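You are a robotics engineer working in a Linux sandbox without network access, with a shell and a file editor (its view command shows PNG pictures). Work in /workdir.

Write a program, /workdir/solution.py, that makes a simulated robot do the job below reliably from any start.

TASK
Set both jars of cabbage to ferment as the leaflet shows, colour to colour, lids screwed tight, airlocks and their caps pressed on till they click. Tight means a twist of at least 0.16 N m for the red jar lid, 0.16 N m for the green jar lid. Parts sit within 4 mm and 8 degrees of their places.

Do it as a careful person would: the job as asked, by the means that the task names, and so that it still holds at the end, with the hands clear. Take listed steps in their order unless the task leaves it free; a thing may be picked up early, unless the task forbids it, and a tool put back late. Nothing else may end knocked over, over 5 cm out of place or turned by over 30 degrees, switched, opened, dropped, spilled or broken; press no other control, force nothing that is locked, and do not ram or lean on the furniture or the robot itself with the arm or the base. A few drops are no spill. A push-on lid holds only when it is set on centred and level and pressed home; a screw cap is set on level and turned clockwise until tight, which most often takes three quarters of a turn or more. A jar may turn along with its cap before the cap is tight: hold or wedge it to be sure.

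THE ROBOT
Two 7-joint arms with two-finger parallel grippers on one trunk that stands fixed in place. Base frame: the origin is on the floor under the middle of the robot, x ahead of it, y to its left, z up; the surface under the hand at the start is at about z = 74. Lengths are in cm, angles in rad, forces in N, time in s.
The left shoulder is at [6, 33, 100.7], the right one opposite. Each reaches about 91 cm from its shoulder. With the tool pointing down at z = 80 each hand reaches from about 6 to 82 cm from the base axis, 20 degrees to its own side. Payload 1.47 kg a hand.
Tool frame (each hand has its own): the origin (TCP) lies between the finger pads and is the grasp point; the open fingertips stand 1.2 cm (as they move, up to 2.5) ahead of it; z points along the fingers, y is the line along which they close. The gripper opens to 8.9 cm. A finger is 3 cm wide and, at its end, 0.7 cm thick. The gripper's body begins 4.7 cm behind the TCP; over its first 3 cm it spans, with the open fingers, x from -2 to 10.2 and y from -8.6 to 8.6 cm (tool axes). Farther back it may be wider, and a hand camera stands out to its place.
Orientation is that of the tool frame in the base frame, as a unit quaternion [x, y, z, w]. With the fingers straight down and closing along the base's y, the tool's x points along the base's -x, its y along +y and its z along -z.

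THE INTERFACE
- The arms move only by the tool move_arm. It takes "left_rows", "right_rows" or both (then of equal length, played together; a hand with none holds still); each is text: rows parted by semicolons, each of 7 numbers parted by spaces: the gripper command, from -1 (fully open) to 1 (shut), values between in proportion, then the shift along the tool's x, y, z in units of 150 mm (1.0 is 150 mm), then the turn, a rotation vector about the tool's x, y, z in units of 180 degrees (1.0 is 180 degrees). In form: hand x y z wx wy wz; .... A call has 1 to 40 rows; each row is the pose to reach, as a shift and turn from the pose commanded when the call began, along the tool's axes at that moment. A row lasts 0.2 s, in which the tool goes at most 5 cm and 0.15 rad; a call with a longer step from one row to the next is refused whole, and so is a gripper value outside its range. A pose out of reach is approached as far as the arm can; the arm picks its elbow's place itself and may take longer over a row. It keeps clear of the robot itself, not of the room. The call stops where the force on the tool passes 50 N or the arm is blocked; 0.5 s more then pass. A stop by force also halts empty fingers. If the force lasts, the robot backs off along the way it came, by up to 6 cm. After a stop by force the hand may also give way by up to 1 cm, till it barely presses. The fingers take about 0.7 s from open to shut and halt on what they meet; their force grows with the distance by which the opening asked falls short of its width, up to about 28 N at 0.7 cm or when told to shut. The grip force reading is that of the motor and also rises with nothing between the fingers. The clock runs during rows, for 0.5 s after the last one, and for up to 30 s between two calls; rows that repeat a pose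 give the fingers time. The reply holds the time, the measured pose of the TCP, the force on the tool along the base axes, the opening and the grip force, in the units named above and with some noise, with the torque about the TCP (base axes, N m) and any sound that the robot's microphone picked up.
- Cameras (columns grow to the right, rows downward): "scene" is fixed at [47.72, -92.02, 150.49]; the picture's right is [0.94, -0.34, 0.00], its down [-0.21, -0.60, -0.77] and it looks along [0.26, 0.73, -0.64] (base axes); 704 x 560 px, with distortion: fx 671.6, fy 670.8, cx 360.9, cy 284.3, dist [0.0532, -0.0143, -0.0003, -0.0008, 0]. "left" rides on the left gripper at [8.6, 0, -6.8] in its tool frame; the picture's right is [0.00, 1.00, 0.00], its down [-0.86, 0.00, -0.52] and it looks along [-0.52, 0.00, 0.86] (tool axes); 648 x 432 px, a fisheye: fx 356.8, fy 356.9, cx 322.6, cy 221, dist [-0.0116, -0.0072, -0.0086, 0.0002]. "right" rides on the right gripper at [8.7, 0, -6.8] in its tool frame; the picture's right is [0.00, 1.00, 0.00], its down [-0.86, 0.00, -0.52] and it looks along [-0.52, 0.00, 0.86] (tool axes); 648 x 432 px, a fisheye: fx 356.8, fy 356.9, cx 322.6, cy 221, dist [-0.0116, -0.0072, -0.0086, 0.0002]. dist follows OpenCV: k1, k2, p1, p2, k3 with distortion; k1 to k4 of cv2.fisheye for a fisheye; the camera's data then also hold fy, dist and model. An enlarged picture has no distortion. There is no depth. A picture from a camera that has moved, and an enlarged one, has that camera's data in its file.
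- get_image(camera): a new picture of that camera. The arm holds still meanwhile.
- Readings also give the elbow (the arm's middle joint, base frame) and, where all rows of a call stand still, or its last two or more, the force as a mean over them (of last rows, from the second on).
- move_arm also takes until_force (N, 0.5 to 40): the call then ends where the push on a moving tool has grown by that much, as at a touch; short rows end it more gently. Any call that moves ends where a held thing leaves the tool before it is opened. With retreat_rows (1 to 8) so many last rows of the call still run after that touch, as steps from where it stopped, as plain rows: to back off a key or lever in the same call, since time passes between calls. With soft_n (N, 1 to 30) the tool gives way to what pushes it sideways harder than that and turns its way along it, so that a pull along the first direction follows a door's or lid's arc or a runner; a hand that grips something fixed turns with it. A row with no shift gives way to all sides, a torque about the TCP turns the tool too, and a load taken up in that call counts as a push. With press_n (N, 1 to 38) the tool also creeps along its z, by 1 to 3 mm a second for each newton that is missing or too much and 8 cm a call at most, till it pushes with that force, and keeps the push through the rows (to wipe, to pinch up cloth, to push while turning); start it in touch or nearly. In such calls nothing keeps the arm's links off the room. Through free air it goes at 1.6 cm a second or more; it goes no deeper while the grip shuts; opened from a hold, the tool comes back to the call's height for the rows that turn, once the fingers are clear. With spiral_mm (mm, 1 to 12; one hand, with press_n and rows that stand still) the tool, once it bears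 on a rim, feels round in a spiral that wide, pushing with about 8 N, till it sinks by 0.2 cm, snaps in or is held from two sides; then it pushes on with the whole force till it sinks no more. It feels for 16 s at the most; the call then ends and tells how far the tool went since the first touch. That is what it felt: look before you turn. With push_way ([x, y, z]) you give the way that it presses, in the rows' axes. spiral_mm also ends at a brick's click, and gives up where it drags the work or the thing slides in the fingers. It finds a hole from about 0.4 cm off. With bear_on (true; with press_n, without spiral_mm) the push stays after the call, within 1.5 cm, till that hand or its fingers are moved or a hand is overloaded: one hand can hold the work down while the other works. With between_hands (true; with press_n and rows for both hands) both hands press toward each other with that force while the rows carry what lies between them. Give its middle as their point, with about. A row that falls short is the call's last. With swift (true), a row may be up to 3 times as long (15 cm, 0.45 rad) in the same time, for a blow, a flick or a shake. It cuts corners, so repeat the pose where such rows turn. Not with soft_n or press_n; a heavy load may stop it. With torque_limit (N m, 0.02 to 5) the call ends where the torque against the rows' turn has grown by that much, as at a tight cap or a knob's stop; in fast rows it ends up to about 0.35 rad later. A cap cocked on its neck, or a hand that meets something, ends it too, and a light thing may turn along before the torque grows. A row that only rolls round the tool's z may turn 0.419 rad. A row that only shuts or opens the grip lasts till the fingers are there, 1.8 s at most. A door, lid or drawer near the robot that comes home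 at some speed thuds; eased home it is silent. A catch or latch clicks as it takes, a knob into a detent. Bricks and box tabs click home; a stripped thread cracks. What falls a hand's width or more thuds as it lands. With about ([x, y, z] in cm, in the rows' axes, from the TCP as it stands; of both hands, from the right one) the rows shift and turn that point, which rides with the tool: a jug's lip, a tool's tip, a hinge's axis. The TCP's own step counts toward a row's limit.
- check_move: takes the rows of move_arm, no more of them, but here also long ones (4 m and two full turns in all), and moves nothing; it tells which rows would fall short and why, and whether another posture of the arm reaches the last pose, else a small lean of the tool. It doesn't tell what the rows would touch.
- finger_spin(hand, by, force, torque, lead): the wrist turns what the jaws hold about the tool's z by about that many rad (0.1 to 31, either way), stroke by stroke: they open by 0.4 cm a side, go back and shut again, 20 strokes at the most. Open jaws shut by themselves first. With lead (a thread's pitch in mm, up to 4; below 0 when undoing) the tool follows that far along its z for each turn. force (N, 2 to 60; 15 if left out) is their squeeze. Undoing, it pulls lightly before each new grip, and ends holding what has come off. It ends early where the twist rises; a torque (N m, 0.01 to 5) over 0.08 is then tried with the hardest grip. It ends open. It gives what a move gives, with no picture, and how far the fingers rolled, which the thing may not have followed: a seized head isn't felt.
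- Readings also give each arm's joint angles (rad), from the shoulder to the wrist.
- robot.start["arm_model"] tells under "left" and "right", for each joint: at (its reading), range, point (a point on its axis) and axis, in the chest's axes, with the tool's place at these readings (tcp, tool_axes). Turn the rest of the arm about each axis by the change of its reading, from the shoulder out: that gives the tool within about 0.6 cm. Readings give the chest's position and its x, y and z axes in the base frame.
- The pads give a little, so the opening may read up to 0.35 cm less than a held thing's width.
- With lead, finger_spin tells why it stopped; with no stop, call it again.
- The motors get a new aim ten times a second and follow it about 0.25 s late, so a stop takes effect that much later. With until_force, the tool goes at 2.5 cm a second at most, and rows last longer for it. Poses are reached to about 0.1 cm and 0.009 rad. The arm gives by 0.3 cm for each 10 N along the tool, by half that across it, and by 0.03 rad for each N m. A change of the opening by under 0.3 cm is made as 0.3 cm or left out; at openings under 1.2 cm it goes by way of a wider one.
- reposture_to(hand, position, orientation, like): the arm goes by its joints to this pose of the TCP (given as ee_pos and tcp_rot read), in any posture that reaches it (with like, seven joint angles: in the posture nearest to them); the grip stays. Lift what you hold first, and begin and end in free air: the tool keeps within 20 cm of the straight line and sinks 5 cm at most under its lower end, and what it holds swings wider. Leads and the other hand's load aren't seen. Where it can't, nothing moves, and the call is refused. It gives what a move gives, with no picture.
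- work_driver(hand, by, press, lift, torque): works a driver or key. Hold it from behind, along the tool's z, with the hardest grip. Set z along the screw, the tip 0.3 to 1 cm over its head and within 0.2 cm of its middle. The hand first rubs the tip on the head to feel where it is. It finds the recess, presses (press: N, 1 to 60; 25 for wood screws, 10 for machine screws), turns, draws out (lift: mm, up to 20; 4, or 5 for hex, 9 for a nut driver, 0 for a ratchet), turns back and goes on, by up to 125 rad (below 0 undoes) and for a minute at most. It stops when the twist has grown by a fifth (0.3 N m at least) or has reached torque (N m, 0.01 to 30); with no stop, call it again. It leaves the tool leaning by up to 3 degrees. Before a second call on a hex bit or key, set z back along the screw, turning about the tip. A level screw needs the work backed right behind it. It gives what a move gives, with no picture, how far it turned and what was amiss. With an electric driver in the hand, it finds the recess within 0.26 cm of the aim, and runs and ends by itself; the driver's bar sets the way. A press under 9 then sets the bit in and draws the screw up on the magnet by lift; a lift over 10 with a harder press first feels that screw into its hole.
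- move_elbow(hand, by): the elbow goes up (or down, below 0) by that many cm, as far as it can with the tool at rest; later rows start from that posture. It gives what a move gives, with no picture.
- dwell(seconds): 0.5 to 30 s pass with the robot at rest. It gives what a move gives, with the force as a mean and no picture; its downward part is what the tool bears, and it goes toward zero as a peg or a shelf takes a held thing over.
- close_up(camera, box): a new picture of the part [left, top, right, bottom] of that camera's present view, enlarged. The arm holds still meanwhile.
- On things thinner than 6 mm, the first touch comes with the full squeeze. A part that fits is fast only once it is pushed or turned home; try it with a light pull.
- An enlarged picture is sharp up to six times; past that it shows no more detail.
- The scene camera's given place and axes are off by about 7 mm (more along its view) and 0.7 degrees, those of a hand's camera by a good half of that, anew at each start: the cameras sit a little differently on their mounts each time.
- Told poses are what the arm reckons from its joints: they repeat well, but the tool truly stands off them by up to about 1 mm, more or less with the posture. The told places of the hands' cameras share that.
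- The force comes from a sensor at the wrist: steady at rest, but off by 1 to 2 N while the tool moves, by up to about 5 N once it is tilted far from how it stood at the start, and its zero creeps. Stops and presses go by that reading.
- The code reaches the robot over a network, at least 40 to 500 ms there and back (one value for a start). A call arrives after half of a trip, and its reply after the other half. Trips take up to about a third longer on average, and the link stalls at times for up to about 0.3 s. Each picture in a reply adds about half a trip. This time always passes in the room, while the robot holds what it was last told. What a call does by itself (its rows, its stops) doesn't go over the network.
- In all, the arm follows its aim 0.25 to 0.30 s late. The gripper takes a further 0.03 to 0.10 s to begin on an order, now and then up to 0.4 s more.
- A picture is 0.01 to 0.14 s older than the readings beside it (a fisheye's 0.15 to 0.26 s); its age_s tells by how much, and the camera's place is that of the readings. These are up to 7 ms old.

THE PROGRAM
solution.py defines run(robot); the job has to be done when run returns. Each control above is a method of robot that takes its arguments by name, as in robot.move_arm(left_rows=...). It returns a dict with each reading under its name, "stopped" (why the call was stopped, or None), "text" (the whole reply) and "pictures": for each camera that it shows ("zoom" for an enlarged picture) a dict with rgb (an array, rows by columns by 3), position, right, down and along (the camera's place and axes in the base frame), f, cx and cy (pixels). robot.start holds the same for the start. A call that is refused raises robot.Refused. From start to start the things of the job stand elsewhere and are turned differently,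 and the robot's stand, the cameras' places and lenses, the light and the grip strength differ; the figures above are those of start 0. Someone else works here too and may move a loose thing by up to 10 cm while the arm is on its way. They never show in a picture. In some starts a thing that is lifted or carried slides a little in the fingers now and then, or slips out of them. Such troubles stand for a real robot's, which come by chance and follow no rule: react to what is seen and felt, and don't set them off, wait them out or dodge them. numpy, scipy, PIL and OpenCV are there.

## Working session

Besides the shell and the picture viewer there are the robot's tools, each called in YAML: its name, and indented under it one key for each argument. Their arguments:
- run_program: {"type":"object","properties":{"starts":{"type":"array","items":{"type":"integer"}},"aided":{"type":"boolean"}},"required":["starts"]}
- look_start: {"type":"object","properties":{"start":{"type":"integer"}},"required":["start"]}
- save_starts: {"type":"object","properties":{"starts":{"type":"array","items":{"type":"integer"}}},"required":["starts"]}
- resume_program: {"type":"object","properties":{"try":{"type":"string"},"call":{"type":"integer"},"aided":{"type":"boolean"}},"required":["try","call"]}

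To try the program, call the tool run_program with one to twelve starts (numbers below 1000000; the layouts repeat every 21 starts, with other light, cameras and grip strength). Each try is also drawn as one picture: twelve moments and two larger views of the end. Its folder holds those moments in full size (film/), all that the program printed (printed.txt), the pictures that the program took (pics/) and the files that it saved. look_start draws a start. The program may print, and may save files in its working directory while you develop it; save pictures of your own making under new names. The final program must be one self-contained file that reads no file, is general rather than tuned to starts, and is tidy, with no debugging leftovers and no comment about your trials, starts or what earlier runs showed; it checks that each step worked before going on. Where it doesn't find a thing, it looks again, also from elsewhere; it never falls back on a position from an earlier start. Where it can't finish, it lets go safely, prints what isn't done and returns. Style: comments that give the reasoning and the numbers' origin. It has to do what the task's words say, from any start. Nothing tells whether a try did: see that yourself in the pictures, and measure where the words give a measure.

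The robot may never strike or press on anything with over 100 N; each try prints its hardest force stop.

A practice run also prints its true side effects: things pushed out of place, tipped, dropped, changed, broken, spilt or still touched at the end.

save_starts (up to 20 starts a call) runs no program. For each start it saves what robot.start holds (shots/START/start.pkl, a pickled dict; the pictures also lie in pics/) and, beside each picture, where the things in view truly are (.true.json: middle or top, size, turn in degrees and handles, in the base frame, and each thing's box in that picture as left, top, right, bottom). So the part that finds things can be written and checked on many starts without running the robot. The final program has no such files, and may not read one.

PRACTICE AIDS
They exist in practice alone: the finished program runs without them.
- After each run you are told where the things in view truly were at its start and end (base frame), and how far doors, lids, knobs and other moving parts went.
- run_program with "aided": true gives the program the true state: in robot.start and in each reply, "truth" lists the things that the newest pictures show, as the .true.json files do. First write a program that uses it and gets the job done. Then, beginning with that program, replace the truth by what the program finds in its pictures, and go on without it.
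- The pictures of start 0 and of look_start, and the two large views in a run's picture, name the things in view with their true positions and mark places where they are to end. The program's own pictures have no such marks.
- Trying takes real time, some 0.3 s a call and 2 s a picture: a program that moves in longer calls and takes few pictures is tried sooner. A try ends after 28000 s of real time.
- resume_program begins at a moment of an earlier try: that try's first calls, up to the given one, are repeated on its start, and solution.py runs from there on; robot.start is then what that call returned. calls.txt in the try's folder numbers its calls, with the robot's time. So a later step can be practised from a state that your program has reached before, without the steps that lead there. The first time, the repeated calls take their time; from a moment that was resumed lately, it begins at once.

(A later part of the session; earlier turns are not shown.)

```bash
cd /workdir; cat src/h_hand.py src/i_eyes.py
```

```text
# ------------------------------------------------------- cameras and hands

class Setback(Exception):
    """A step did not go as planned and has to be taken afresh."""


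class Camera:
    def __init__(self, robot, name, hand=None):
        self.robot, self.name, self.hand = robot, name, hand
        self.lens = View(robot.start["pictures"][name], name, hand and hand.T)
        self.error, self.gain = np.eye(4), self.lens.gain

    @property
    def mount(self):
        return self.error @ self.lens.mount

    def prepare(self, view, with_load):
        view.correct(self.error).gain = self.gain
        hand = self.hand
        if hand:
            view.hidden[:] = 0
            cover(view, [apply(view.carrier, block) for block in finger_blocks(hand.width)])
            if hand.load and with_load:
                cover(view, [apply(view.carrier @ hand.hold, p.points) for p in hand.load.solids])
        return view

    def preview(self):
        """The camera's present place and blind spots, without a new picture."""
        if self.hand:
            self.lens.carrier = self.hand.T
        return self.prepare(self.lens, True)

    def picture(self, of=None, with_load=True):
        """A new picture, enlarged round the given points."""
        time.sleep(0.3)   # a picture is up to 0.26 s older than the readings
        if of is None:
            picture = self.robot.get_image(camera=self.name)["pictures"][self.name]
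        else:
            pixels = np.clip(self.preview().project(of), 0, self.lens.size - 1)
            margin = 12 + 0.2 * np.ptp(pixels, axis=0).max()
            box = np.clip([pixels.min(0) - margin, pixels.max(0) + margin], 0, self.lens.size - 1)
            reply = self.robot.close_up(camera=self.name, box=box.astype(int).ravel().tolist())
            picture = reply["pictures"]["zoom"]
        return self.prepare(View(picture, self.name, self.hand and self.hand.T), with_load)


class Hand:
    PARK = np.array([-0.1, -0.5, 0, 2.0, 0, 1.64, 0])   # 38 cm over the table, before its edge
    LEVERS = np.array([85, 85, 60, 65, 28, 28, 12])   # the most cm per rad that a joint moves the hand

    def __init__(self, robot, name, world, scene):
        self.robot, self.name, self.world, self.scene = robot, name, world, scene
        self.arm = Arm(name, robot.start)
        self.asked, self.clicked = OPEN, False
        self.move, self.gripped = None, 0.0   # the grasp last made, and the width that it found
        self.load, self.hold = None, None   # the part being carried, and its pose in the tool frame
        self.read(robot.start)
        self.camera = Camera(robot, name, self)

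    def read(self, reply):
        def reading(key):
            return np.array(reply[f"{self.name}_{key}"], float)

        self.T = pose(Rotation.from_quat(reading("tcp_rot")).as_matrix(), reading("ee_pos"))
        self.q, self.width = reading("joint angles"), float(reading("width"))
        self.stopped = reply.get("stopped") or ""
        self.clicked |= any(sound in str(reply.get("heard")) for sound in ("snap", "click"))

    def call(self, control, **arguments):
        """Works one of the robot's controls. Tells whether the robot took the order."""
        try:
            self.read(getattr(self.robot, control)(**arguments))
        except self.robot.Refused:
            return False
        if self.load:
            self.watch_load()
        return True

    def watch_load(self):
        """The fingers are told to shut, so they close further if the part turns or goes."""
        thing = self.load
        thing.T = self.T @ self.hold
        if self.width < self.gripped - 0.3 or "left the tool" in self.stopped:
            self.read(self.robot.dwell(seconds=1.5))   # for the fingers to come to rest
            self.gripped = self.width
            if self.width > 0.35:
                raise Setback(f"the {thing} has turned in the fingers")
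            self.load = None
            self.world.drop(thing)
            raise Setback(f"the {thing} slipped out of the fingers")

    def follow(self, poses, **stops):
        """Goes through the poses, one to a row of 0.2 s. Tells whether it was stopped."""
        for first in range(0, len(poses), 40):
            rows = [[1 - 2 * self.asked / OPEN, *offset(self.T, T) / ([15] * 3 + [np.pi] * 3)]
                    for T in poses[first:first + 40]]
            text = ";".join(" ".join(f"{value:.5f}" for value in row) for row in rows)
            if not self.call("move_arm", **{f"{self.name}_rows": text}, **stops):
                raise Setback("the arm refused a move")
            if self.stopped:
                return True
        return False

    def glide(self, goal, speed=10.0, spin=0.6, **stops):
        """Goes straight to the pose, at so many cm and rad a second."""
        way = offset(self.T, goal)
        seconds = max(np.linalg.norm(way[:3]) / speed, np.linalg.norm(way[3:]) / spin)
        count = int(np.clip(np.ceil(seconds / 0.2), 1, 40))
        return self.follow([self.T @ nudge(way * (k + 1) / count) for k in range(count)], **stops)

    def aim(self, T):
        """Brings the held part to a pose near by, and corrects what the arm falls short."""
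        for _ in range(3):
            self.glide(T @ inverse(self.hold), 6)
            if np.linalg.norm((self.T @ self.hold - T)[:2, 3]) < 0.07:
                break

    def stir(self):
        """Goes once round a small circle, leaning lightly on what the held part has met."""
        ring = [0.13 * R[:3, 0] for R in headings(10, 2 * np.pi)]
        self.follow(shifted(self.T, np.array([*ring, ring[0], 0 * UP]) - 0.25 * UP))

    def push(self, force):
        """Presses straight down. The joints give up to 0.11 cm a newton, so it aims that deep."""
        aim = shifted(self.T, -UP * (1.2 + 0.11 * force))
        if not self.glide(aim, 1.0, until_force=force):   # a stop takes the aim back by itself
            self.glide(shifted(self.T, UP * (self.T[2, 3] - aim[2, 3])), 4)

    def grip(self, opening):
        if opening != self.asked:
            self.asked = opening
            self.glide(self.T)

    def swing(self, q):
        """Goes by the joints, which is quick and sets the elbow upright again, if the arm will."""
        T = self.arm.forward(q)[0]
        return self.call("reposture_to", hand=self.name, position=T[:3, 3].tolist(), like=q.tolist(),
                         orientation=Rotation.from_matrix(T[:3, :3]).as_quat().tolist())

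    def room(self, q):
        """The least room round the hand and its load in postures q.

        Height over the table counts a third only, so that moves pass well over anything
        small that the cameras have missed.
        """
        spheres = hand_spheres(self.width)
        if self.load:
            points = apply(self.hold, self.load.points[::5])
            points = np.vstack([points, (points + points[::-1]) / 2])
            spheres = np.vstack([spheres, np.c_[points, np.zeros(len(points))]])
        heights = apply(self.arm.forward(q)[0], spheres[:, :3])[..., 2] - spheres[:, 3] - TABLE
        return np.minimum(self.world.gaps(self.arm, q, spheres, [self.load]).min(-1),
                          heights.min(-1) / 3)

    def travel(self, goal):
        """Goes to a tool pose or a posture, by way of raised postures where things stand between."""
        if goal.ndim == 2:
            goal, strain = self.arm.solve(goal)
            if not np.isfinite(strain):
                raise Setback("out of reach")
        ends = np.array([self.q, goal])
        places, rooms = self.arm.forward(ends)[0], self.room(ends)
        way = offset(*places)
        short = np.linalg.norm(way[:3]) < 22 and np.linalg.norm(way[3:]) < 0.3
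        wanted = 1.2 if short else 3.5 if self.load else 2.5

        def length(a, b):
            return np.linalg.norm((a - b) * self.LEVERS)

        def lack(a, b):
            """How far the room falls short; near the two ends it may be as tight as there."""
            q = np.linspace(a, b, 2 + int(length(a, b) / 1.5))
            away = np.linalg.norm(self.arm.forward(q)[0][:, None, :3, 3] - places[:, :3, 3], axis=-1)
            return max(np.max(np.minimum(np.min(rooms - 0.25 + 0.15 * away, 1), wanted) - self.room(q)), 0)

        legs = []
        for q, T in zip(ends, places):
            inward = unit((self.arm.shoulder - T[:3, 3]) * (1 - UP))
            vias, strain = self.arm.solve(shifted(T, [
                UP * up + inward * near - T[:3, 2] * back
                for up, near, back in product((2, 6, 12, 20, 30), (0, 5, 14), (0, 5))]))
            legs.append([(q, 0)] + [(via, lack(q, via)) for via in vias[np.isfinite(strain)]])
        routes = sorted(((length(ends[0], a) + length(a, b) + length(b, goal)
                          + 15 * sum(via is not leg[0][0] for via, leg in zip((a, b), legs))
                          + 300 * (first + last), a, b)
                         for (a, first), (b, last) in product(*legs)), key=lambda route: route[0])
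        best = (np.inf,)
        for cost, a, b in routes[:300]:
            if cost < best[0]:
                best = min(best, (cost + 300 * lack(a, b), a, b), key=lambda route: route[0])
        route = (ends[0], *best[1:], goal)
        steps = [np.linspace(a, b, 2 + int(max(length(a, b) / 2, np.abs(a - b).sum() / 0.14)))[1:]
                 for a, b in zip(route, route[1:]) if length(a, b) > 0.01]
        for postures in [np.vstack(steps)] if short and steps else steps:
            start = self.q
            if short or not self.swing(postures[-1]):
                self.follow(self.arm.forward(postures)[0])
            if self.stopped:
                self.arm.shunned.append(postures[-1])
                self.swing(start)
                raise Setback(f"the {self.name} arm met something")

    def park(self):
        if np.abs(self.q - self.PARK).max() > 0.1:
            self.travel(self.PARK)

    def grasp(self, thing, move):
        """Closes on the part, unless a last look on the way shows that it has been moved."""
        self.move = move
        self.grip(move.opening)
        self.travel(move.grasp @ pose(at=(0, 0, -move.back - STANDOFF)))
        T, agreed = fit(thing, thing.T, [self.camera.picture()], (0.5, 0.3, 0.2), [0.1] * 3 + [0.01] * 3)
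        if len(agreed) > 1 and (agreed.mean() < 0.6 * SURE[thing.kind]
                                or np.linalg.norm((T - thing.T)[:3, 3]) > 0.6):
            raise Setback(f"the {thing} has moved")
        self.glide(move.grasp, until_force=6)
        if np.linalg.norm(offset(self.T, move.grasp)[:3]) < 0.5:
            self.grip(0)
        if abs(self.width - move.width) > 0.5:
            self.let_go()
            raise Setback(f"the fingers did not get hold of the {thing}")
        self.load, self.hold, self.gripped = thing, inverse(move.hold), min(self.width, move.width)

    def lift(self):
        """Raises the part by 3 cm. If it shifts in the fingers at once, it is left where it was."""
        start = self.T
        try:
            self.glide(shifted(start, UP * 3), 6)
        except Setback:
            if self.load:
                self.glide(start, 1.0, until_force=3)
                self.let_go()
            raise

    def draw_back(self, opening, by):
        """Opens, and draws back a little farther than asked if the arm can."""
        self.grip(opening)
        ways = self.T @ pose(at=np.outer(by + np.array([1.5, 0.2, -1]), -UP))
        self.glide(ways[np.argmax(np.isfinite(self.arm.solve(ways)[1]))], 8)

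    def let_go(self):
        self.load = None
        self.draw_back(self.move.opening, self.move.back)

    def measure_hold(self):
        """Sees how the part sits in the fingers. Tells whether that is much as it was thought.

        The scene camera adds what the hand's own cannot tell along its line of sight.
        """
        thing, before, axes = self.load, self.hold, self.T[:3, :3]
        points = apply(thing.T, thing.points)
        views = [camera.picture(points, with_load=False) for camera in (self.camera, self.scene)]
        cover(views[1], [apply(self.T, block) for block in finger_blocks(self.width)])

        def worth(T):
            """A picture in which the arm hides the part has no say. Seen end on, a part
            that has swung looks much like one that has not, so a swing must show plainly."""
            seen = [fit(thing, T, [view], (0.12,))[1] for view in views]
            swing = np.linalg.norm(offset(thing.T, T)[3:])
            return sum(max(merit(agreed), 0) for agreed in seen) - 0.6 * swing * len(seen[0])

        T = fit(thing, thing.T, views, (0.3, 0.2, 0.12), [0.2] * 3 + [0.02] * 3, axes)[0]
        # It may also have slid down between the pads, or swung about the line along which they
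        # close. With that freedom a wrong edge is more easily taken, so it has to fit much better.
        other = max((fit(thing, shifted(self.T @ turn(1, swing) @ before, -UP * drop), views,
                         (0.9, 0.6, 0.4, 0.2, 0.12), (0.8, 0.2, 0.8, 0.02, 0.2, 0.02), axes)[0]
                     for drop in np.arange(0, 0.6 * thing.radius, 1.2) for swing in (0, -0.45, 0.45)),
                    key=worth)
        if worth(other) > 1.2 * worth(T) + 1:
            T = other
        agreed = fit(thing, T, views[:1], (0.12,))[1]
        if agreed.mean() < 0.5 * SURE[thing.kind]:
            return len(agreed) < 15   # the fingers hide it, so there is no telling
        thing.T, self.hold = T, inverse(self.T) @ T
        change = offset(before @ thing.pivot, self.hold @ thing.pivot)
        return np.linalg.norm(change[:3]) < 0.7 and np.linalg.norm(change[3:]) < 0.1

    def camera_poses(self, eyes, targets, rolls):
        """Tool poses that put the camera at the eyes, looking at the targets."""
        out = np.subtract(targets, self.arm.shoulder)
        heading = np.arctan2(out[..., 1], out[..., 0]) + rolls
        right = np.stack([np.sin(heading), -np.cos(heading), 0 * heading], -1)
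        return frame(np.subtract(targets, eyes), right, eyes) @ inverse(self.camera.mount)


# ---------------------------------------------------------- finding things

class Lookout:
    """Keeps the world up to date with the cameras."""

    def __init__(self, world, hands, scene):
        self.world, self.hands, self.scene = world, hands, scene
        self.calibrated = False
        self.lately = deque(maxlen=6)   # the places last looked at, and from which way

    def only(self, hand):
        """One hand works at a time; the other keeps out of its way."""
        for other in self.hands:
            if other is not hand:
                other.park()

    def survey(self):
        """Pictures of the whole table: three slanting views a hand, then some from straight above."""
        self.only(None)
        views = [self.scene.picture()]
        for hand in self.hands:
            side = np.array([1, SIDE[hand.name], 1])
            eyes = side * [(66, 44, 122), (85, 38, 113), (74, 8, 119), (61, 22, 103)] - (0, 4, 0)
            targets = side * [(70, 47, TABLE), (80, 42, TABLE), (70, 6, TABLE)] - (0, 4, 0)
            tools = hand.camera_poses(eyes[:3], targets, side[1] * np.array([0, 0, 0.3]))
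            *slanting, above = hand.arm.solve(np.array([*tools, frame(-UP, (1, 0, 0), eyes[3])]))[0]
            rolls = (0,) if self.calibrated else (-2.1, 0, 2.1)
            if not hand.load:
                hand.grip(OPEN)
            for q in slanting + [np.r_[above[:6], roll] for roll in rolls]:
                hand.travel(q)
                views.append(hand.camera.picture())
            hand.park()
        if not self.calibrated:
            errors, self.calibrated = calibrate(views), True
            for camera in (self.scene, *(hand.camera for hand in self.hands)):
                own = [view for view in views if view.camera == camera.name]
                camera.error, camera.gain = errors[camera.name], white_balance(own)
                for view in own:
                    camera.prepare(view, True)
        return views

    def take_stock(self):
        votes = Votes(self.survey())
        for kinds, smallest in ((FIXTURES, 10.5), (ORDER, 3.5)):
            for thing in self.world.things:
                if thing.kind in kinds:
                    thing.T = votes.search(thing, self.world.unclaimed(thing))[0]
            self.world.map_clutter(votes, smallest)

    def two_views(self, thing, *without):
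        """Pictures of the thing's place from two sides, by the hand that gets there best."""
        centre = thing.centre
        # From steep above, the walls of a standing jar mirror the table and hide the cabbage.
        liked = {"jar": 0.9, "dome": 0.0}.get(thing.kind, 0.45) if thing.T[2, 2] > 0.8 else 0.45
        around, slant, rolls, far = np.array(list(product(
            np.arange(12) * np.pi / 6, (0.25, 0.55, 0.9), np.arange(-3, 4) * 0.6, (0, 8, 16)))).T
        ways = np.c_[np.sin(slant) * np.cos(around), np.sin(slant) * np.sin(around), np.cos(slant)]
        eyes = centre + ways * (18 + thing.radius + far)[:, None]
        sight = centre + ways[:, None] * np.arange(2.5, 25, 1.5)[:, None]
        blocked = np.maximum(2 - self.world.distance(sight, [thing, *without], table=False).min(1), 0)
        options = []
        for hand in self.hands:
            hand.arm.allow(centre)
            # The fingers stand in the lower half of the picture, so aim the upper half.
            tools = (hand.camera_poses(eyes, centre, rolls) @ hand.camera.mount @ turn(0, -0.12)
                     @ inverse(hand.camera.mount))
            q, cost = hand.arm.solve(tools)
            cost += 2 * blocked + (2 if liked else 9) * np.abs(slant - liked) + 0.06 * far + 50 * bool(hand.load)
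            cost[np.isfinite(cost)] += np.where(hand.room(q[np.isfinite(cost)]) > 2.2, 0, np.inf)
            options.append((cost + 0.03 * np.linalg.norm(centre - hand.arm.shoulder), q, hand))
        cost, q, hand = min(options, key=lambda option: np.sort(option[0])[:12].sum())
        self.only(hand)
        views = []
        for _ in range(2):
            # Glare and what stands in the way spoil one line of sight, so each look takes a new one.
            stale = sum(5 * np.maximum(0.7 - angle_between(ways, way), 0)
                        for place, way in self.lately if np.linalg.norm(place - centre) < 1.5)
            k = np.argmin(cost + stale + 0.35 * np.abs(q - hand.q).max(1))
            if np.isfinite(cost[k]):
                hand.travel(q[k])
                views.append(hand.camera.picture())
                self.lately.append((centre, ways[k]))
        return views

    def locate(self, thing):
        """Finds the thing's exact pose from close by; if it is gone, searches ever wider."""
        allowed = self.world.unclaimed(thing)
        for attempt in range(6):
            views = []
            if thing.T is not None:
                views = self.two_views(thing)
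                before = thing.centre
                thing.T, score = settle(thing, thing.T, views)
                if (score > SURE[thing.kind] and np.linalg.norm(thing.centre - before) < 3
                        and self.world.bears(thing)):
                    return
                if attempt:
                    allowed &= np.linalg.norm((GRID - before)[..., :2], axis=-1) > 2
            if attempt % 2 or not views:
                views = self.survey()
            thing.T = Votes(views).search(thing, allowed, (0, BOARD, 2 * BOARD))[0]   # or on the stand
        thing.T = None
        raise Setback(f"the {thing} is nowhere to be seen")
```

```bash
cd /workdir; cat src/j_job.py
```

```text
# ----------------------------------------------------------------- the job

TIGHT = 0.25   # N m: the 0.16 asked for, and twice the noise of the wrist's sensor on top
PITCH = 4   # mm that a lid sinks in a turn
IN_GRIP = {"airlock": 22, "cap": 14}   # N with which these can be pressed before the pads slide
BRIDGE = 2.4   # the opening at which the two fingertips bridge an airlock's mouth
STEPS = list(product(ORDER, CABBAGE))
GOES = 9   # at each step: up to three stops on the way, and as many setbacks again twice over


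class Job:
    def __init__(self, robot):
        self.world = World()
        scene = Camera(robot, "scene")
        self.hands = [Hand(robot, name, self.world, scene) for name in SIDE]
        self.lookout = Lookout(self.world, self.hands, scene)
        self.stand = Thing("stand")
        # Large things come first, so that a small one is not taken for a piece of them.
        self.world.things = [self.stand, Thing("board"), Thing("board"), Thing("leaflet")] + [
            Thing(kind, None if kind in ("weight", "float") else colour) for kind, colour in STEPS]
        self.fitted = {}   # for each step that is done, its part
        self.doubted = set()   # the colours of the jars that have to be looked over

    def loose(self):
        return [thing for thing in self.world.things
                if thing.kind in ORDER and thing not in self.fitted.values()]

    def base(self, kind, colour):
        return self.stand if kind == "jar" else self.fitted.get((SEATS[kind].base, colour))

    def seat(self, kind, colour, height=None):
        """The pose of a part at a height over its base, by default where it ends up."""
        base, seat = self.base(kind, colour), SEATS[kind]
        side = {"red": -POCKET, "green": POCKET}[colour] if kind == "jar" else 0
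        below = base.T if base else self.seat(seat.base, colour)
        return below @ pose(at=(side, 0, seat.home if height is None else height))

    # ---- taking and leaving

    def plan(self, thing, goals, base=None, without=()):
        for skew in (0, 0.3, 0.6):
            move = Planner(self.world, self.hands, thing, skew, without).first_move(goals, base)
            if move:
                return move
        return None

    def put_down(self, hand, ends=np.zeros((0, 4, 4))):
        """Leaves the held part at one of these poses, failing that on a board or where it was."""
        planner = Planner(self.world, self.hands, hand.load)

        def best_end():
            as_held = list(np.array(headings(12, 2 * np.pi)) @ pose(hand.load.T[:3, :3]))
            steady, *others = (planner.rests(hand.T[:3, 3], 4, ways)
                               for ways in (steady_ways(hand.load.kind), None, as_held))
            for poses in (ends, steady, (hand.move.grasp @ inverse(hand.move.hold))[None], *others):
                end = planner.end_of(hand, poses)
                if end is not None:
                    return end
            raise Setback(f"there is no place for the {hand.load}")

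        for _ in range(2):
            end = best_end()
            hand.travel(shifted(end, UP * 3) @ inverse(hand.hold))
            if hand.measure_hold():
                break
        tool = end @ inverse(hand.hold)
        if not hand.glide(shifted(tool, UP * 0.6), until_force=4):
            hand.glide(shifted(tool, UP * -2.2), 0.6, until_force=3)
        hand.let_go()

    def set_aside(self, thing, away_from=()):
        """Moves a part to a free spot on a board, clear of the jars to come and of other things."""
        self.lookout.locate(thing)
        with self.world.imagining(self.finished_jars()):
            spots = Planner(self.world, self.hands, thing).rests(thing.centre, 3, steady_ways(thing.kind))
        for other in (thing, *away_from):
            spots = spots[other.distance(spots[:, :3, 3]) > 5]
        move = self.plan(thing, spots) if len(spots) else None
        if not move:
            raise Setback(f"there is no way to move the {thing} aside")
        self.lookout.only(move.hand)
        move.hand.grasp(thing, move)
        move.hand.lift()
        self.put_down(move.hand, move.ends)

    def finished_jars(self):
        return [Thing(kind, colour, self.seat(kind, colour))
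                for kind, colour in product(("jar", "lid", "airlock"), CABBAGE)]

    def hemmed_in(self, thing):
        """Whether the part will be much harder to take once the jars stand in their pockets."""
        planner = Planner(self.world, self.hands, thing)
        jars = self.finished_jars()
        for part in jars:   # 1 cm nearer, for what the survey may be off
            part.T = shifted(part.T, unit((thing.centre - part.centre) * (1 - UP)))
        with self.world.imagining(jars):
            later = planner.takes()[0].min()
        return later > planner.takes()[0].min() + REGRASP

    # ---- fitting

    def sight_base(self, hand, tool, base):
        """Measures the base with the tool turned as it will be for fitting.

        The held part is then seen by the same camera in the same attitude, so that what is left
        of the camera's and the arm's errors drops out of the step from one to the other.
        """
        steps = np.arange(-12, 13, 2.0)
        shifts = np.array(list(product(steps, steps, (0, 2, 5, 9))))
        q, cost = hand.arm.solve(shifted(tool, shifts))
        shifts, q, cost = (a[np.isfinite(cost)] for a in (shifts, q, cost))
        top = max(piece.high for piece, _ in base.marks)
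        points = np.vstack([piece.points for piece, _ in base.marks])
        points = apply(base.T, points[points[:, 2] > top - 1.5])
        view = hand.camera.preview()
        seen = apply(hand.T @ inverse(shifted(tool, shifts)), points[::3])
        cost = (0.3 * cost + 0.06 * np.linalg.norm(shifts, axis=1)
                - 3 * in_sight(view, view.project(seen)).mean(1)
                + 9 * np.maximum(1.2 - hand.room(q), 0))
        cost += np.random.uniform(0, 0.3, len(cost))   # so that a second go has other pictures
        ways = (tool @ hand.camera.mount)[:3, 3] + shifts - points.mean(0)
        views = []
        for _ in range(2):
            k = np.argmin(cost)
            hand.travel(q[k])
            views.append(hand.camera.picture(None if base is self.stand else points))
            cost = cost + 4 * np.maximum(0.5 - angle_between(ways, ways[k]), 0)
            if base.kind == "jar":
                cover(views[-1], [apply(thing.T, thing.points)
                                  for thing in self.fitted.values() if thing.kind == "weight"])
        T, agreed = fit(base, base.T, views, (0.8, 0.5, 0.3, 0.2, 0.12), (1, 1, 0.1, 1e-4, 1e-4, 0.2))
        T[2, 3] = base.T[2, 3]   # the heights are known better than they are seen
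        return T, agreed.mean()

    def line_up(self, hand, colour):
        """Brings the held part over its seat, and gives the pose in which it is to be set."""
        thing, seat, base = hand.load, SEATS[hand.load.kind], self.base(hand.load.kind, colour)
        over = UP * (seat.rim - seat.set + 0.8)
        for _ in range(2):   # a part that has slid may call for another attitude of the tool
            end = Planner(self.world, self.hands, thing).end_of(hand, self.goals(thing.kind, colour), base)
            if end is None:
                break
            T, score = self.sight_base(hand, shifted(end, over) @ inverse(hand.hold), base)
            if score < 0.4 * SURE[base.kind]:
                raise Setback(f"the {base} is not where it was")
            end, base.T = T @ inverse(base.T) @ end, T
            if hand.measure_hold():
                hand.travel(shifted(end, over) @ inverse(hand.hold))
                return end
        raise Setback(f"the {thing} has slid too far in the fingers")

    def lower(self, hand, end):
        """Lowers the held part from over the rim. Tells whether it went down to its seat."""
        thing, seat = hand.load, SEATS[hand.load.kind]
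        depth = seat.rim - seat.set
        hand.aim(shifted(end, UP * (depth + 0.4)))
        # The fingers do not fit in the airlock, so the float is let fall from half way in.
        deep = shifted(end, UP * (0 if thing.kind == "float" else -1.6)) @ inverse(hand.hold)
        touched = hand.glide(deep, 0.5, until_force=seat.touch)
        if thing.T[2, 3] > end[2, 3] + depth / 2:
            hand.stir()
            touched = hand.glide(deep, 0.5, until_force=seat.firm)
        if not touched and thing.kind != "float":
            raise Setback(f"the {thing} missed its seat")
        short = thing.T[2, 3] - end[2, 3]
        if short > depth / 2:
            hand.glide(shifted(hand.T, UP * (depth + 0.4 - short)), 4)
        return short <= depth / 2

    def insert(self, hand, colour):
        """Sets the held part on its seat; where it meets the rim, tries a little to each side."""
        thing = hand.load
        hand.clicked = False
        self.doubted.add(colour)   # till the part is on
        for reach, count in ((0, 0), (0.25, 5), (0.45, 7)):   # a try finds a seat from 0.2 cm off
            end = self.line_up(hand, colour)
            for aside in [np.zeros(3)] + [reach * R[:3, 0] for R in headings(count, 2 * np.pi)]:
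                if self.lower(hand, shifted(end, aside)):
                    self.doubted.discard(colour)
                    return
        if thing.fell and thing.kind in ("float", "cap"):   # these look much the same upside down
            hand.hold = hand.hold @ thing.pivot @ OVER @ inverse(thing.pivot)
        raise Setback(f"the {thing} does not go onto its seat")

    def screw(self, hand, lid):
        """Grips the lid afresh on its axis and turns it till the twist is there."""
        hand.load = None
        hand.grip(hand.move.opening)
        hand.glide(frame(-UP, hand.T[:3, 0], lid.T[:3, 3] + UP * (0.3 + tip_ahead(hand.move.width))), 3)
        for _ in range(2):
            hand.call("finger_spin", hand=hand.name, by=10, force=30, torque=TIGHT, lead=PITCH)
            if "torque" in hand.stopped:
                break
        tight, hand.asked = "torque" in hand.stopped, hand.width
        hand.let_go()
        if not tight:
            raise Setback(f"the {lid} does not get tight")

    def unscrew(self, hand, lid):
        """Undoes a lid that has taken hold askew, and leaves it loose on the neck."""
        hand.load = None
        hand.call("finger_spin", hand=hand.name, by=-10, force=45, lead=-PITCH)
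        hand.glide(shifted(hand.T, -UP * 0.5), 0.5, until_force=3)
        hand.let_go()
        raise Setback(f"the {lid} was on askew")

    def tips_over(self, thing, holder):
        """The hand and the tool pose, as upright as may be, for pressing on the part's top."""
        rolls, leans = np.array(list(product(np.arange(24) * np.pi / 12, np.arange(-6, 7) * 0.12))).T
        top = pose(at=thing.T[:3, 3] + UP * (thing.points[:, 2].max() + 0.7))
        lowest = np.c_[-1.5 * np.sign(leans), 0 * leans, np.full_like(leans, tip_ahead(BRIDGE))]
        tools = top @ turn(2, rolls) @ OVER @ turn(1, leans) @ pose(at=-lowest)
        options = []
        for hand in self.hands:
            q, cost = hand.arm.solve(tools)
            room = self.world.gaps(hand.arm, q, hand_spheres(BRIDGE), [thing]).min(1)
            cost += 6 * np.abs(leans) + 20 * np.maximum(0.8 - room, 0) + 1.2 * (hand is not holder)
            cost += 0.3 * np.abs(q - hand.q).max(1)
            options.append((cost.min(), hand, tools[np.argmin(cost)]))
        return min(options, key=lambda option: option[0])[1:]

    def press(self, holder, thing):
        """Presses an airlock or a cap till it clicks: first in the grip, then with the fingertips.

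        Gives the hand that ends up over the part.
        """
        holder.load = None
        if not holder.clicked:
            holder.push(IN_GRIP[thing.kind])
        holder.let_go()
        if holder.clicked:
            return holder
        hand, over = self.tips_over(thing, holder)
        self.lookout.only(hand)
        hand.clicked = False
        hand.travel(over)
        hand.grip(BRIDGE)
        for force in (28, 39):   # push fits take up to 35 N, and the arm stops at 50
            if not hand.clicked:
                hand.push(force)
                if hand.glide(over, 4):   # it stops once when the part leaves the tips
                    hand.glide(over, 4)
        hand.draw_back(OPEN / 2, 1.5)
        if not hand.clicked:
            raise Setback(f"the {thing} did not click")
        return hand

    def sits(self, thing, colour, hand=None):
        """Whether the part is seen on its seat: from where the hand is, or else from other sides."""
        home = frame(UP, thing.T[:3, 0], self.seat(thing.kind, colour)[:3, 3])
        shown = Thing("dome" if thing.kind == "float" else thing.kind, thing.colour, home)
        # A jar is seen less well than the rest, but one that misses its pocket stands 2 cm too high.
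        leeway = np.array([0.7, 0.7, 0.35, 0.1]) * (2 if thing.kind == "jar" else 1)
        for look in range(hand is None, 3):
            views = (self.lookout.two_views(shown, thing) if look
                     else [hand.camera.picture(apply(home, shown.points))])
            T, agreed = fit(shown, home, views, (0.6, 0.4, 0.2, 0.12), (0.3, 0.3, 0.3, 0.03, 0.03, 1))
            away = ((T - home) @ shown.pivot)[:3, 3]
            if (agreed.mean() > 0.75 * SURE[thing.kind]
                    and np.all(np.abs([*away, angle_between(T[:3, 2], UP)]) < leeway)):
                thing.T = frame(UP, T[:3, 0], home[:3, 3] + np.clip(away, -0.25, 0.25) * (1 - UP))
                return True
        return False

    def goals(self, kind, colour):
        """The poses in which a part may be set; a weight's handle may point any way."""
        return self.seat(kind, colour, SEATS[kind].set) @ headings(12 if kind == "weight" else 1)

    def attempt(self, kind, colour):
        """One go at a step of the leaflet, from whatever state the last one has left."""
        if self.stand.T is None:
            self.lookout.locate(self.stand)
        base, goals = self.base(kind, colour), self.goals(kind, colour)

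        def away(thing, point=goals[0, :3, 3]):
            return np.inf if thing.T is None else np.linalg.norm((thing.centre - point)[:2])

        thing = min((t for t in self.loose() if t.kind == kind and t.colour in (None, colour)), key=away)
        on_seat = away(thing) < 3 and self.sits(thing, colour)
        if not on_seat:
            self.lookout.locate(thing)
            on_seat = away(thing) < 1 and self.sits(thing, colour)
        if not on_seat or kind in ("lid", *IN_GRIP):
            move = self.plan(thing, goals, base)
            if not move:
                for other in sorted(self.loose(), key=lambda t: away(t, thing.centre))[1:4]:
                    if away(other, thing.centre) < 16 and self.plan(thing, goals, base, [other]):
                        return self.set_aside(other, [thing])
                raise Setback(f"there is no way to take the {thing}")
            hand = move.hand
            self.lookout.only(hand)
            hand.grasp(thing, move)
            # On a jar, a pull of less than the jar's weight tells whether the part is fast.
            fast = (kind in ("lid", *IN_GRIP) and away(thing) < 1.5
                    and hand.glide(shifted(hand.T, UP * 0.8), 0.3, until_force=3))
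            if not fast:
                hand.lift()
                if not move.final:
                    return self.put_down(hand, move.ends)
                self.insert(hand, colour)
            if kind == "lid" and fast and not on_seat:
                self.unscrew(hand, thing)
            elif kind == "lid":
                self.screw(hand, thing)
            elif kind in IN_GRIP and not fast:
                hand = self.press(hand, thing)
            else:
                hand.let_go()
            if not self.sits(thing, colour, hand):
                self.doubted.add(colour)
                raise Setback(f"the {thing} does not sit right")
        self.fitted[kind, colour] = thing

    # ---- setbacks

    def look_over(self, colour):
        """If a jar's top part is not where it was: finds the stand again, and reopens the
        steps whose parts are no longer on it."""
        self.doubted.discard(colour)
        steps = [(kind, colour) for kind in reversed(ORDER) if (kind, colour) in self.fitted]
        if steps and self.sits(self.fitted[steps[0]], colour):
            return
        before = self.stand.T
        try:
            self.lookout.locate(self.stand)
        except Setback:
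            self.stand.T = before   # its dots may just be hidden; the parts on it will tell
        for thing in self.fitted.values():
            thing.T = self.stand.T @ inverse(before) @ thing.T
        for step in steps:
            if self.sits(self.fitted[step], colour):
                return
            del self.fitted[step]

    def free_hand(self, hand):
        """Puts down what is carried, and opens fingers that are shut on anything else."""
        for _ in range(3):
            if hand.load:
                with reporting():
                    hand.glide(shifted(hand.T, UP * 4), until_force=8)
                    self.put_down(hand)
        with reporting():
            if hand.load:   # as a last resort it goes on whatever is below
                thing, hand.load = hand.load, None
                hand.glide(shifted(hand.T, UP * (TABLE - hand.T[2, 3])), until_force=4)
                thing.T = hand.T @ hand.hold
            if hand.asked == 0:
                hand.let_go()

    def carefully(self, action, *arguments):
        """Does something, and leaves both hands free however it goes."""
        with reporting():
            action(*arguments)
        for hand in self.hands:
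            self.free_hand(hand)

    def prepare(self):
        self.lookout.take_stock()
        for thing in self.world.known() if self.stand.T is not None else ():
            if thing.kind in ORDER[1:] and self.hemmed_in(thing):
                self.carefully(self.set_aside, thing)

    def run(self):
        self.carefully(self.prepare)
        goes = Counter()
        while True:
            for colour in sorted(self.doubted):
                self.carefully(self.look_over, colour)
            # Each jar keeps to the leaflet's order; one that is stuck does not hold up the other.
            to_do = [step for step in STEPS if step not in self.fitted]
            due = [step for k, step in enumerate(to_do)
                   if goes[step] < GOES and all(colour != step[1] for _, colour in to_do[:k])]
            if not due:
                break
            goes[due[0]] += 1
            self.carefully(self.attempt, *due[0])
        self.carefully(self.lookout.only, None)
        if to_do:
            print("Not done: " + ", ".join(f"the {colour} set's {kind}" for kind, colour in to_do) + ".")
        else:
            print("Both jars are set up.")


@contextmanager
def reporting():
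    """Prints a setback and goes on. Any other fault counts as one, so that nothing stays in a hand."""
    try:
        yield
    except Exception as setback:
        print(f"Setback: {setback}.")


def run(robot):
    Job(robot).run()
```

```bash
cd /workdir; cat dev/probe.py dev/ed.py dev/build.sh dev/sum.sh dev/seg.sh dev/lib.py dev/det2.py dev/all.sh; ls runs | tail -30
```

```text
# ---------------- development probe (not part of the final program)
import pickle,traceback,os,sys
_L=open('log.txt','w');_S=dict(clock=0,n=0,truth={},ims=[],job=None)
def _g(v,n=2): return ' '.join(f'{x:.{n}f}' for x in np.ravel(v))
def _log(*a): print(f"{_S['clock']:.0f} c{_S['n']}",*a,file=_L,flush=True)
_NAMES={'jar stand':('stand',None),'red cabbage jar':('jar','red'),'white cabbage jar':('jar','green'),'glass weight':('weight',None),'airlock float':('float',None),'red jar lid':('lid','red'),'green jar lid':('lid','green'),'red airlock':('airlock','red'),'green airlock':('airlock','green'),'red airlock cap':('cap','red'),'green airlock cap':('cap','green')}
def _err(th,T=None):
    T=th.T if T is None else T
    if T is None: return 'none'
    c=apply(T,[th.middle])[0];ts=[t for t in _S['truth'] if _NAMES.get(t['name'])==(th.kind,th.colour)];tilt=np.degrees(angle_between(T[:3,2],UP))
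    if not ts: return f'at {_g(c,1)} t{tilt:.0f}'
    t=min(ts,key=lambda t:np.linalg.norm(c-t['centre']));return f"at {_g(c,1)} t{tilt:.0f} err {_g(c-t['centre'])} t{t['tilt']}"
class _Robot:
    def __init__(s,r): s.r=r;s.start=r.start;s.Refused=r.Refused
    def __getstate__(s): return {}
    def __getattr__(s,k):
        if k.startswith('__') or k=='r': raise AttributeError(k)
        def f(**kw):
            try: r=getattr(s.r,k)(**kw);_S['n']+=1
            except s.Refused as e: _log('REFUSED',k,{a:_g(b) for a,b in kw.items() if a in('like','position')});raise
            if r.get('truth'): _S['truth']=r['truth']
            if 'clock' in r:
                _S['clock']=r['clock'];h=kw.get('hand') or ('left' if 'left_rows' in kw else 'right')
                ex={a[:2]:b for a,b in kw.items() if a in('until_force','torque_limit','press_n','by')}
                ex.update({a[:30]:(str(b).split(':',1)[-1][:48].replace(' the force on the tool changed by as much as was','FORCE') if a=='stopped' else b) for a,b in r.items() if b is not None and not a.startswith(('left_','right_','chest','stopped in','stopped (')) and 'joints allow' not in a and a not in('pictures','truth','text','clock')})
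                if k=='reposture_to' and np.abs(np.subtract(kw['like'],r[h+'_joint angles'])).max()>.15: ex['dq']=_g(np.subtract(kw['like'],r[h+'_joint angles']))
                _log('  .',h[0],k[:4],_g(r[h+'_ee_pos']),'F',_g(r[h+'_contact_force'],1),'M',_g(r[h+'_wrist_torque']),'w',r[h+'_width'],*[f'{a}={b}' for a,b in ex.items()])
            return r
        return f
def _draw(v,th,T,text,size=240):
    c=apply(T,[th.middle])[0];u=v.project(c);r=min((th.radius*1.2+.5)*v.f[0]/np.linalg.norm(c-v.T[:3,3]),v.size.max()*.6);k=size/2/r
    if r>v.size.max()*.5: u=v.size/2
    im=cv2.warpAffine(np.uint8(v.rgb*(1-.35*v.hidden[...,None])),np.array([[k,0,size/2-k*u[0]],[0,k,size/2-k*u[1]]]),(size,size));f=lambda p:(v.project(p)-u)*k+size/2
    p,n,g,cl=find_edges(th,T,v,.2)
    for a,w,d in zip(f(p),cl,g): cv2.circle(im,tuple(np.int32(a*8)),8,(0,255,255) if w>.4 and abs(d)<.1 else (0,0,255),-1,cv2.LINE_AA,3)
    cv2.putText(im,f"{_S['clock']:.0f} {text}",(2,12),0,.42,(255,255,255),1,cv2.LINE_AA)
    cv2.imwrite(f"o{len(_S['ims']):03d}_{text.split()[0]}_{th.kind}.jpg",im[...,::-1]);_S['ims'].append(0)
_fit,_settle=fit,settle
_D=open('fits.pkl','wb')
def _dump(who,th,T,views,args):
    if not _S['truth']: return
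    vs=[dict(v.__dict__,rgb=cv2.imencode('.jpg',v.rgb,[1,96,cv2.IMWRITE_JPEG_SAMPLING_FACTOR,cv2.IMWRITE_JPEG_SAMPLING_FACTOR_444])[1],hidden=cv2.imencode('.png',v.hidden)[1]) for v in views]
    pickle.dump(dict(who=who,kind=th.kind,colour=th.colour,T=T,views=vs,args=args,n=_S['n'],truth=[t for t in _S['truth'] if t['name'] in _NAMES]),_D);_D.flush()
def fit(th,T,views,*a,**k):
    r=_fit(th,T,views,*a,**k);f=sys._getframe(1)
    while f.f_code.co_name.startswith('<'): f=f.f_back
    who=f.f_code.co_name
    if who not in('settle','search','worth'):
        if who=='measure_hold':
            if len(views)==2:
                if a[0][0]==.3: _S['mh']=(T,views);_dump(who,th,T,views,a)
                return r
            r=(T,r[1]);T,views=_S['mh']
        _log(who,th,f'{r[1].mean():.2f} n{len(r[1])} d',_g(r[0][:3,3]-T[:3,3]),f'r{np.degrees(np.linalg.norm(offset(T,r[0])[3:])):.1f}',_err(th,r[0]))
        for v in views: _draw(v,th,r[0],f'{who} {r[1].mean():.2f}')
        if who not in('grasp','measure_hold'): _dump(who,th,T,views,a)
    return r
def settle(th,T,views):
    r=_settle(th,T,views);who=sys._getframe(1).f_code.co_name
    if who not in('search','<listcomp>','<genexpr>'):
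        _log(who,th,f'{r[1]:.2f} d',_g(apply(r[0],[th.middle])-apply(T,[th.middle]),1),_err(th,r[0]))
        for v in views: _draw(v,th,r[0],f'{who} {r[1]:.2f}')
        _dump(who,th,T,views,())
    return r
def _wrap(cls,name,after=None,before=None):
    f=getattr(cls,name)
    def g(*a,**k):
        if before: before(*a,**k)
        r=f(*a,**k)
        if after: after(r,*a,**k)
        return r
    setattr(cls,name,g)
_wrap(Job,'plan',lambda m,j,th,*a,**k:_log('PLAN',th,m and f"{m.hand.name} tilt {np.degrees(np.arccos(-m.grasp[2,2]*.99999)):.0f} hold {np.degrees(np.arccos(-m.hold[2,2]))*(-1 if m.hold[2,0]<-.01 else 1):.0f} w{m.width} open {m.opening:.1f} final {m.final} cost {m.cost:.1f}"))
def _checkpoint(j,kind,colour):
    _log('==== STEP',kind,colour);pickle.dump(j,open(f"state_{_S['n']}.pkl",'wb')) if 0 else None
    st=dict(T=[t.T for t in j.world.things],clutter=None if j.world.clutter is None else np.float16(j.world.clutter),fitted={k:j.world.things.index(v) for k,v in j.fitted.items()},cams={c.name:(c.error,c.gain) for c in(j.lookout.scene,*(h.camera for h in j.hands))},asked=[h.asked for h in j.hands])
    _S.setdefault('states',{'start':_S['start']})[_S['n']]=st;pickle.dump(_S['states'],open('states.pkl','wb'))
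_install=Job.attempt
def _inst(j,kind,colour):
    if STOP and (kind,colour)==STOP: raise SystemExit
    _checkpoint(j,kind,colour);return _install(j,kind,colour)
Job.attempt=_inst
_wrap(Job,'set_aside',before=lambda j,th,*a:_log('==== ASIDE',th))
_wrap(Job,'look_over',before=lambda j,c:_log('==== LOOKOVER',c))
_wrap(Job,'sits',lambda r,j,th,*a:r or _log('NOT SITTING',th))
def _stock(r,lo):
    for t in lo.world.things:
        e=_err(t)
        if e=='none' or 'err' in e and (np.abs([float(x) for x in e.split('err')[1].split()[:3]]).max()>.45 or abs(float(e.split()[4][1:])-float(e.split()[-1][1:]))>12): _log('STOCK',t,e)
_wrap(Lookout,'take_stock',_stock)
def _sb(s,*a):
    _log('SETBACK',*a);_S['sb']=_S.get('sb',0)+1+2*('nowhere' in a[0])
    if _S['sb']>MAXSET: _log('GAVE UP');raise SystemExit
_wrap(Setback,'__init__',before=_sb)
@contextmanager
def reporting():
    try: yield
    except Setback as e: print(f"Setback: {e}.")
    except Exception: _log('Error',traceback.format_exc());print(traceback.format_exc()[-400:]);_sb(None,'fault')
_run=run
def run(robot):
    R=_Robot(robot);t0=time.process_time()
    if 'pictures' not in robot.start or not robot.start['pictures'] or robot.start.get('clock',1)>0:
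        sts=pickle.load(open(RESUME[0],'rb'));st=sts[RESUME[1]];R.start=sts['start'];_S['n']=RESUME[1]
        def stock(lo):
            j=_S['job'];r=R.dwell(seconds=.5);lo.calibrated=True
            for t,T in zip(j.world.things,st['T']): t.T=T
            j.world.clutter=None if st['clutter'] is None else np.float64(st['clutter']);j.fitted.update({k:j.world.things[i] for k,i in st['fitted'].items()})
            for c in(lo.scene,*(h.camera for h in j.hands)): c.error,c.gain=st['cams'][c.name]
            for h,a in zip(j.hands,st['asked']): h.read(r);h.asked=a
        Lookout.take_stock=stock;Job.hemmed_in=lambda j,t:False
    _S['start']={k:v for k,v in R.start.items()}
    _wrap(Job,'__init__',lambda r,j,*a:_S.update(job=j))
    try: _run(R)
    except SystemExit: pass
    except Exception: _log(traceback.format_exc());print(traceback.format_exc()[-600:])
    _log('END cpu',round(time.process_time()-t0))
def sub(p,*pairs):
    import glob
    p=glob.glob('/workdir/src/'+p+'_*.py')[0] if len(p)==1 else p
    s=open(p).read()
    for a,b in zip(pairs[::2],pairs[1::2]):
        assert s.count(a)==1,(p,a,s.count(a));s=s.replace(a,b)
    open(p,'w').write(s)
def between(p,a,b,new):
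    import glob
    p=glob.glob('/workdir/src/'+p+'_*.py')[0] if len(p)==1 else p
    s=open(p).read();i=s.index(a);j=s.index(b,i) if b else len(s)
    open(p,'w').write(s[:i]+new+s[j:])
# usage: build.sh [final] | build.sh 'STOP=("lid","red")' 'RESUME=("/workdir/runs/X/states.pkl",N)'
cd /workdir
if [ "$1" = final ]; then cat src/*.py > solution.py; else (cat src/*.py; echo; echo "STOP=RESUME=None;MAXSET=6"; for a in "$@"; do echo "$a"; done; cat dev/probe.py) > solution.py; fi
python3 -c "import ast;ast.parse(open('solution.py').read())"
# usage: sum.sh RUNPREFIX : the noteworthy lines of each try
cd /workdir
for d in $(ls -d runs/$1_* | sort -V); do echo "## $d $(tail -1 $d/log.txt)"; grep -E "SETBACK|STOCK|ASIDE|LOOKOVER|NOT SIT|Error|GAVE|final False|PLAN.*None|thud|crack|passed its|blocked|INJECT" $d/log.txt | sed -E 's/ F .* w / w /' | cut -c1-${2:-120}; awk '/==== STEP/{if(n>2)printf "%s:%d probes; ",s,n; s=$5" "$6;n=0} /un=[37]( |$)/{n++} END{if(n>2)printf "%s:%d probes",s,n; print ""}' $d/log.txt | grep .; done
# usage: seg.sh RUN FROM TO [width] : log lines of those calls
awk -v a=$2 -v b=$3 '{n=substr($2,2)+0; if(n>=a&&n<=b)print}' /workdir/runs/$1/log.txt | sed -E 's/ stops so far=[0-9]+//; s/ hardest[^=]*=[^ ]* N//; s/ M -?[0-9.]+ -?[0-9.]+ -?[0-9.]+//; s/^[0-9]+ //; s/  \. //' | cut -c1-${4:-130}
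import glob,pickle,sys,os
os.chdir('/workdir');sys.path.insert(0,'dev')
for _f in sorted(glob.glob('src/*.py')): exec(compile(open(_f).read(),_f,'exec'))
from mont import mont
np.set_printoptions(precision=3,suppress=True,linewidth=170)
def load(s,cal=True):
    d=pickle.load(open(f'data/{s}.pkl','rb'));V=[]
    for w in d['views']:
        v=View(w['pic'],w['cam'],w['tool']);v.tag=w['tag'];v.thing=w.get('thing');V.append(v)
    if cal:
        f=f'data/{s}.cal'
        if not os.path.exists(f): pickle.dump(calibrate([v for v in V if not v.thing]),open(f,'wb'))
        E=pickle.load(open(f,'rb'))
        for v in V:
            v.correct(E[v.camera])
            if v.camera!='scene': cover(v,[apply(v.carrier,b) for b in finger_blocks(8.88)])
        for c in E:
            g=white_balance([v for v in V if v.camera==c and not v.thing])
            for v in V:
                if v.camera==c: v.gain=g
    return V,d['truth']
def rectify(v,T,xr,yr,res=.02,grid=1.):
    X=np.stack(np.meshgrid(np.arange(*xr,res),np.arange(*yr,res)[::-1]),-1)
    P=np.concatenate([X,np.zeros(X.shape[:2]+(1,))],-1);u=np.float32(v.project(apply(T,P.reshape(-1,3))).reshape(X.shape))
    m=cv2.remap(v.rgb,u[...,0],u[...,1],cv2.INTER_CUBIC)
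    for x in np.arange(np.ceil(xr[0]),xr[1],grid):
        for y in np.arange(np.ceil(yr[0]),yr[1],grid):
            cv2.drawMarker(m,(int(round((x-xr[0])/res)),int(round(m.shape[0]-1-(y-yr[0])/res))),(0,0,255) if x or y else (0,255,255),cv2.MARKER_CROSS,5)
    return m

NAMES={'jar stand':('stand',None),'red cabbage jar':('jar','red'),'white cabbage jar':('jar','green'),'glass weight':('weight',None),'airlock float':('float',None),'red jar lid':('lid','red'),'green jar lid':('lid','green'),'red airlock':('airlock','red'),'green airlock':('airlock','green'),'red airlock cap':('cap','red'),'green airlock cap':('cap','green'),'fermenting set right board':('board',None),'fermenting set left board':('board',None),'fermenting set leaflet':('leaflet',None)}
def true_thing(t):
    th=Thing(*NAMES[t['name']]);th.T=pose(at=t['centre'])@turn(2,np.radians(t['yaw']))@turn(0,np.pi/2 if t['tilt']>60 else 0)@pose(at=-th.middle);return th
def draw(v,things,size=300,T=None,edges=False,rad=None):
    things=things if isinstance(things,list) else [things];th=things[0];T0=th.T if T is None else T
    if size:
        c=apply(T0,[th.middle])[0];u=v.project(c);r=(rad or th.radius*1.15)*v.f[0]/np.linalg.norm(c-v.T[:3,3]);k=size/2/r
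        im=cv2.warpAffine(v.rgb,np.array([[k,0,size/2-k*u[0]],[0,k,size/2-k*u[1]]]),(size,size));f=lambda p:(v.project(p)-u)*k+size/2
    else: im=v.rgb.copy();f=v.project
    for th in things:
        p,n,g,cl=find_edges(th,th.T if T is None else T,v,.3)
        for a in f(p): cv2.circle(im,tuple(np.int32(a*8)),8,(0,0,255),-1,cv2.LINE_AA,3)
        if edges:
            for a,w in zip(f(p+n*g[:,None]),cl): cv2.circle(im,tuple(np.int32(a*8)),8,(0,255,255) if w>.5 else (0,0,0),-1,cv2.LINE_AA,3)
    return im
def label(im,t): cv2.putText(im,t,(2,12),0,.42,(255,255,255),1,cv2.LINE_AA);return im
def fits(pattern,who=None,kind=None):
    for f in sorted(glob.glob(f'runs/{pattern}/fits.pkl')):
        h=open(f,'rb')
        while True:
            try: d=pickle.load(h)
            except Exception: break
            if who and d['who']!=who or kind and d['kind']!=kind: continue
            V=[]
            for w in d['views']:
                v=View.__new__(View);v.__dict__=dict(w,rgb=cv2.imdecode(w['rgb'],1),hidden=cv2.imdecode(w['hidden'],0));V.append(v)
            d['views']=V;d['run']=f.split('/')[1];th=d['thing']=Thing(d['kind'],d['colour'],d['T'])
            ts=[t for t in d['truth'] if NAMES[t['name']]==(th.kind,th.colour)];d['true']=min(ts,key=lambda t:np.linalg.norm(th.centre-t['centre'])) if ts else None
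            yield d
def survey_of(run):
    import json
    sts=pickle.load(open(f'runs/{run}/states.pkl','rb'));st=sts['start'];cams=[v for k,v in sts.items() if k!='start'][0]['cams'];V=[]
    for f in [f for f in sorted(glob.glob(f'runs/{run}/pics/*.json'),key=lambda f:int(f.split('/')[-1].split('_')[0])) if '/000_' not in f][:13]:
        j=json.load(open(f));c=f.split('_')[-1][:-5];j['rgb']=cv2.imread(f[:-4]+'png')[...,::-1].copy();car=None
        if c!='scene':
            T0=pose(Rotation.from_quat(st[c+'_tcp_rot']).as_matrix(),st[c+'_ee_pos']);car=View(j,c).T@inverse(View(st['pictures'][c],c,T0).mount)
        v=View(j,c,car).correct(cams[c][0]);v.gain=cams[c][1];V.append(v)
        if c!='scene': cover(v,[apply(v.carrier,b) for b in finger_blocks(8.88)])
    return V,st.get('truth')
exec(open('dev/lib.py').read())
runs=sorted(r.split('/')[1] for r in glob.glob('runs/*/states.pkl') if r.split('/')[1]>=os.environ.get('FROM','016'))
for run in runs[int(sys.argv[1])>0::2]:
    try: V,tr=survey_of(run)
    except Exception as e: print(run,'skip');continue
    if not tr or len(V)<13 or V[0].camera!='scene': continue
    t0=time.time();W=World();W.things=[Thing('stand'),Thing('board'),Thing('board'),Thing('leaflet')]+[Thing(k,None if k in('weight','float') else c) for k,c in STEPS];vo=Votes(V);row=[]
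    for kinds,sm in((FIXTURES,10.5),(ORDER,3.5)):
        for th in W.things:
            if th.kind not in kinds: continue
            th.T,sc=vo.search(th,W.unclaimed(th))
            ts=[t for t in tr if NAMES.get(t['name'])==(th.kind,th.colour)]
            if th.T is None: row.append(f'{th}:NONE');continue
            if len(ts)<(2 if th.kind in('board','weight','float') else 1):
                if sc<.45: row.append(f'{th}:{sc:.2f}?')
                continue
            t=min(ts,key=lambda t:np.linalg.norm(th.centre-t['centre']));e=np.linalg.norm(th.centre-t['centre']);dt=np.degrees(angle_between(th.T[:3,2],UP))-t['tilt']
            if e>.5 or abs(dt)>8 or sc<.42: row.append(f'{th}:{sc:.2f}'+(f' e{e:.1f}' if e>.5 else '')+(f' t{dt:.0f}' if abs(dt)>8 else ''))
        W.map_clutter(vo,sm)
    print(run,f'{time.time()-t0:.0f}s',' | '.join(row))
export OMP_NUM_THREADS=1 OPENBLAS_NUM_THREADS=1
(python3 $1 0 1 2 3 4 5 6 7 8 9 >/tmp/o1 2>&1 & python3 $1 10 11 12 13 14 15 16 17 18 19 > /tmp/o2 2>&1; wait); cat /tmp/o1 /tmp/o2
017_start36
017_start37
017_start38
017_start39
017_start40
018_start27
018_start29
018_start34
018_start37
018_start41
018_start42
018_start43
018_start44
018_start45
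018_start46
018_start47
018_start49
019_start42
020_start42
020_start51
020_start52
020_start53
020_start54
020_start55
020_start56
020_start57
020_start58
020_start59
020_start60
020_start61
```

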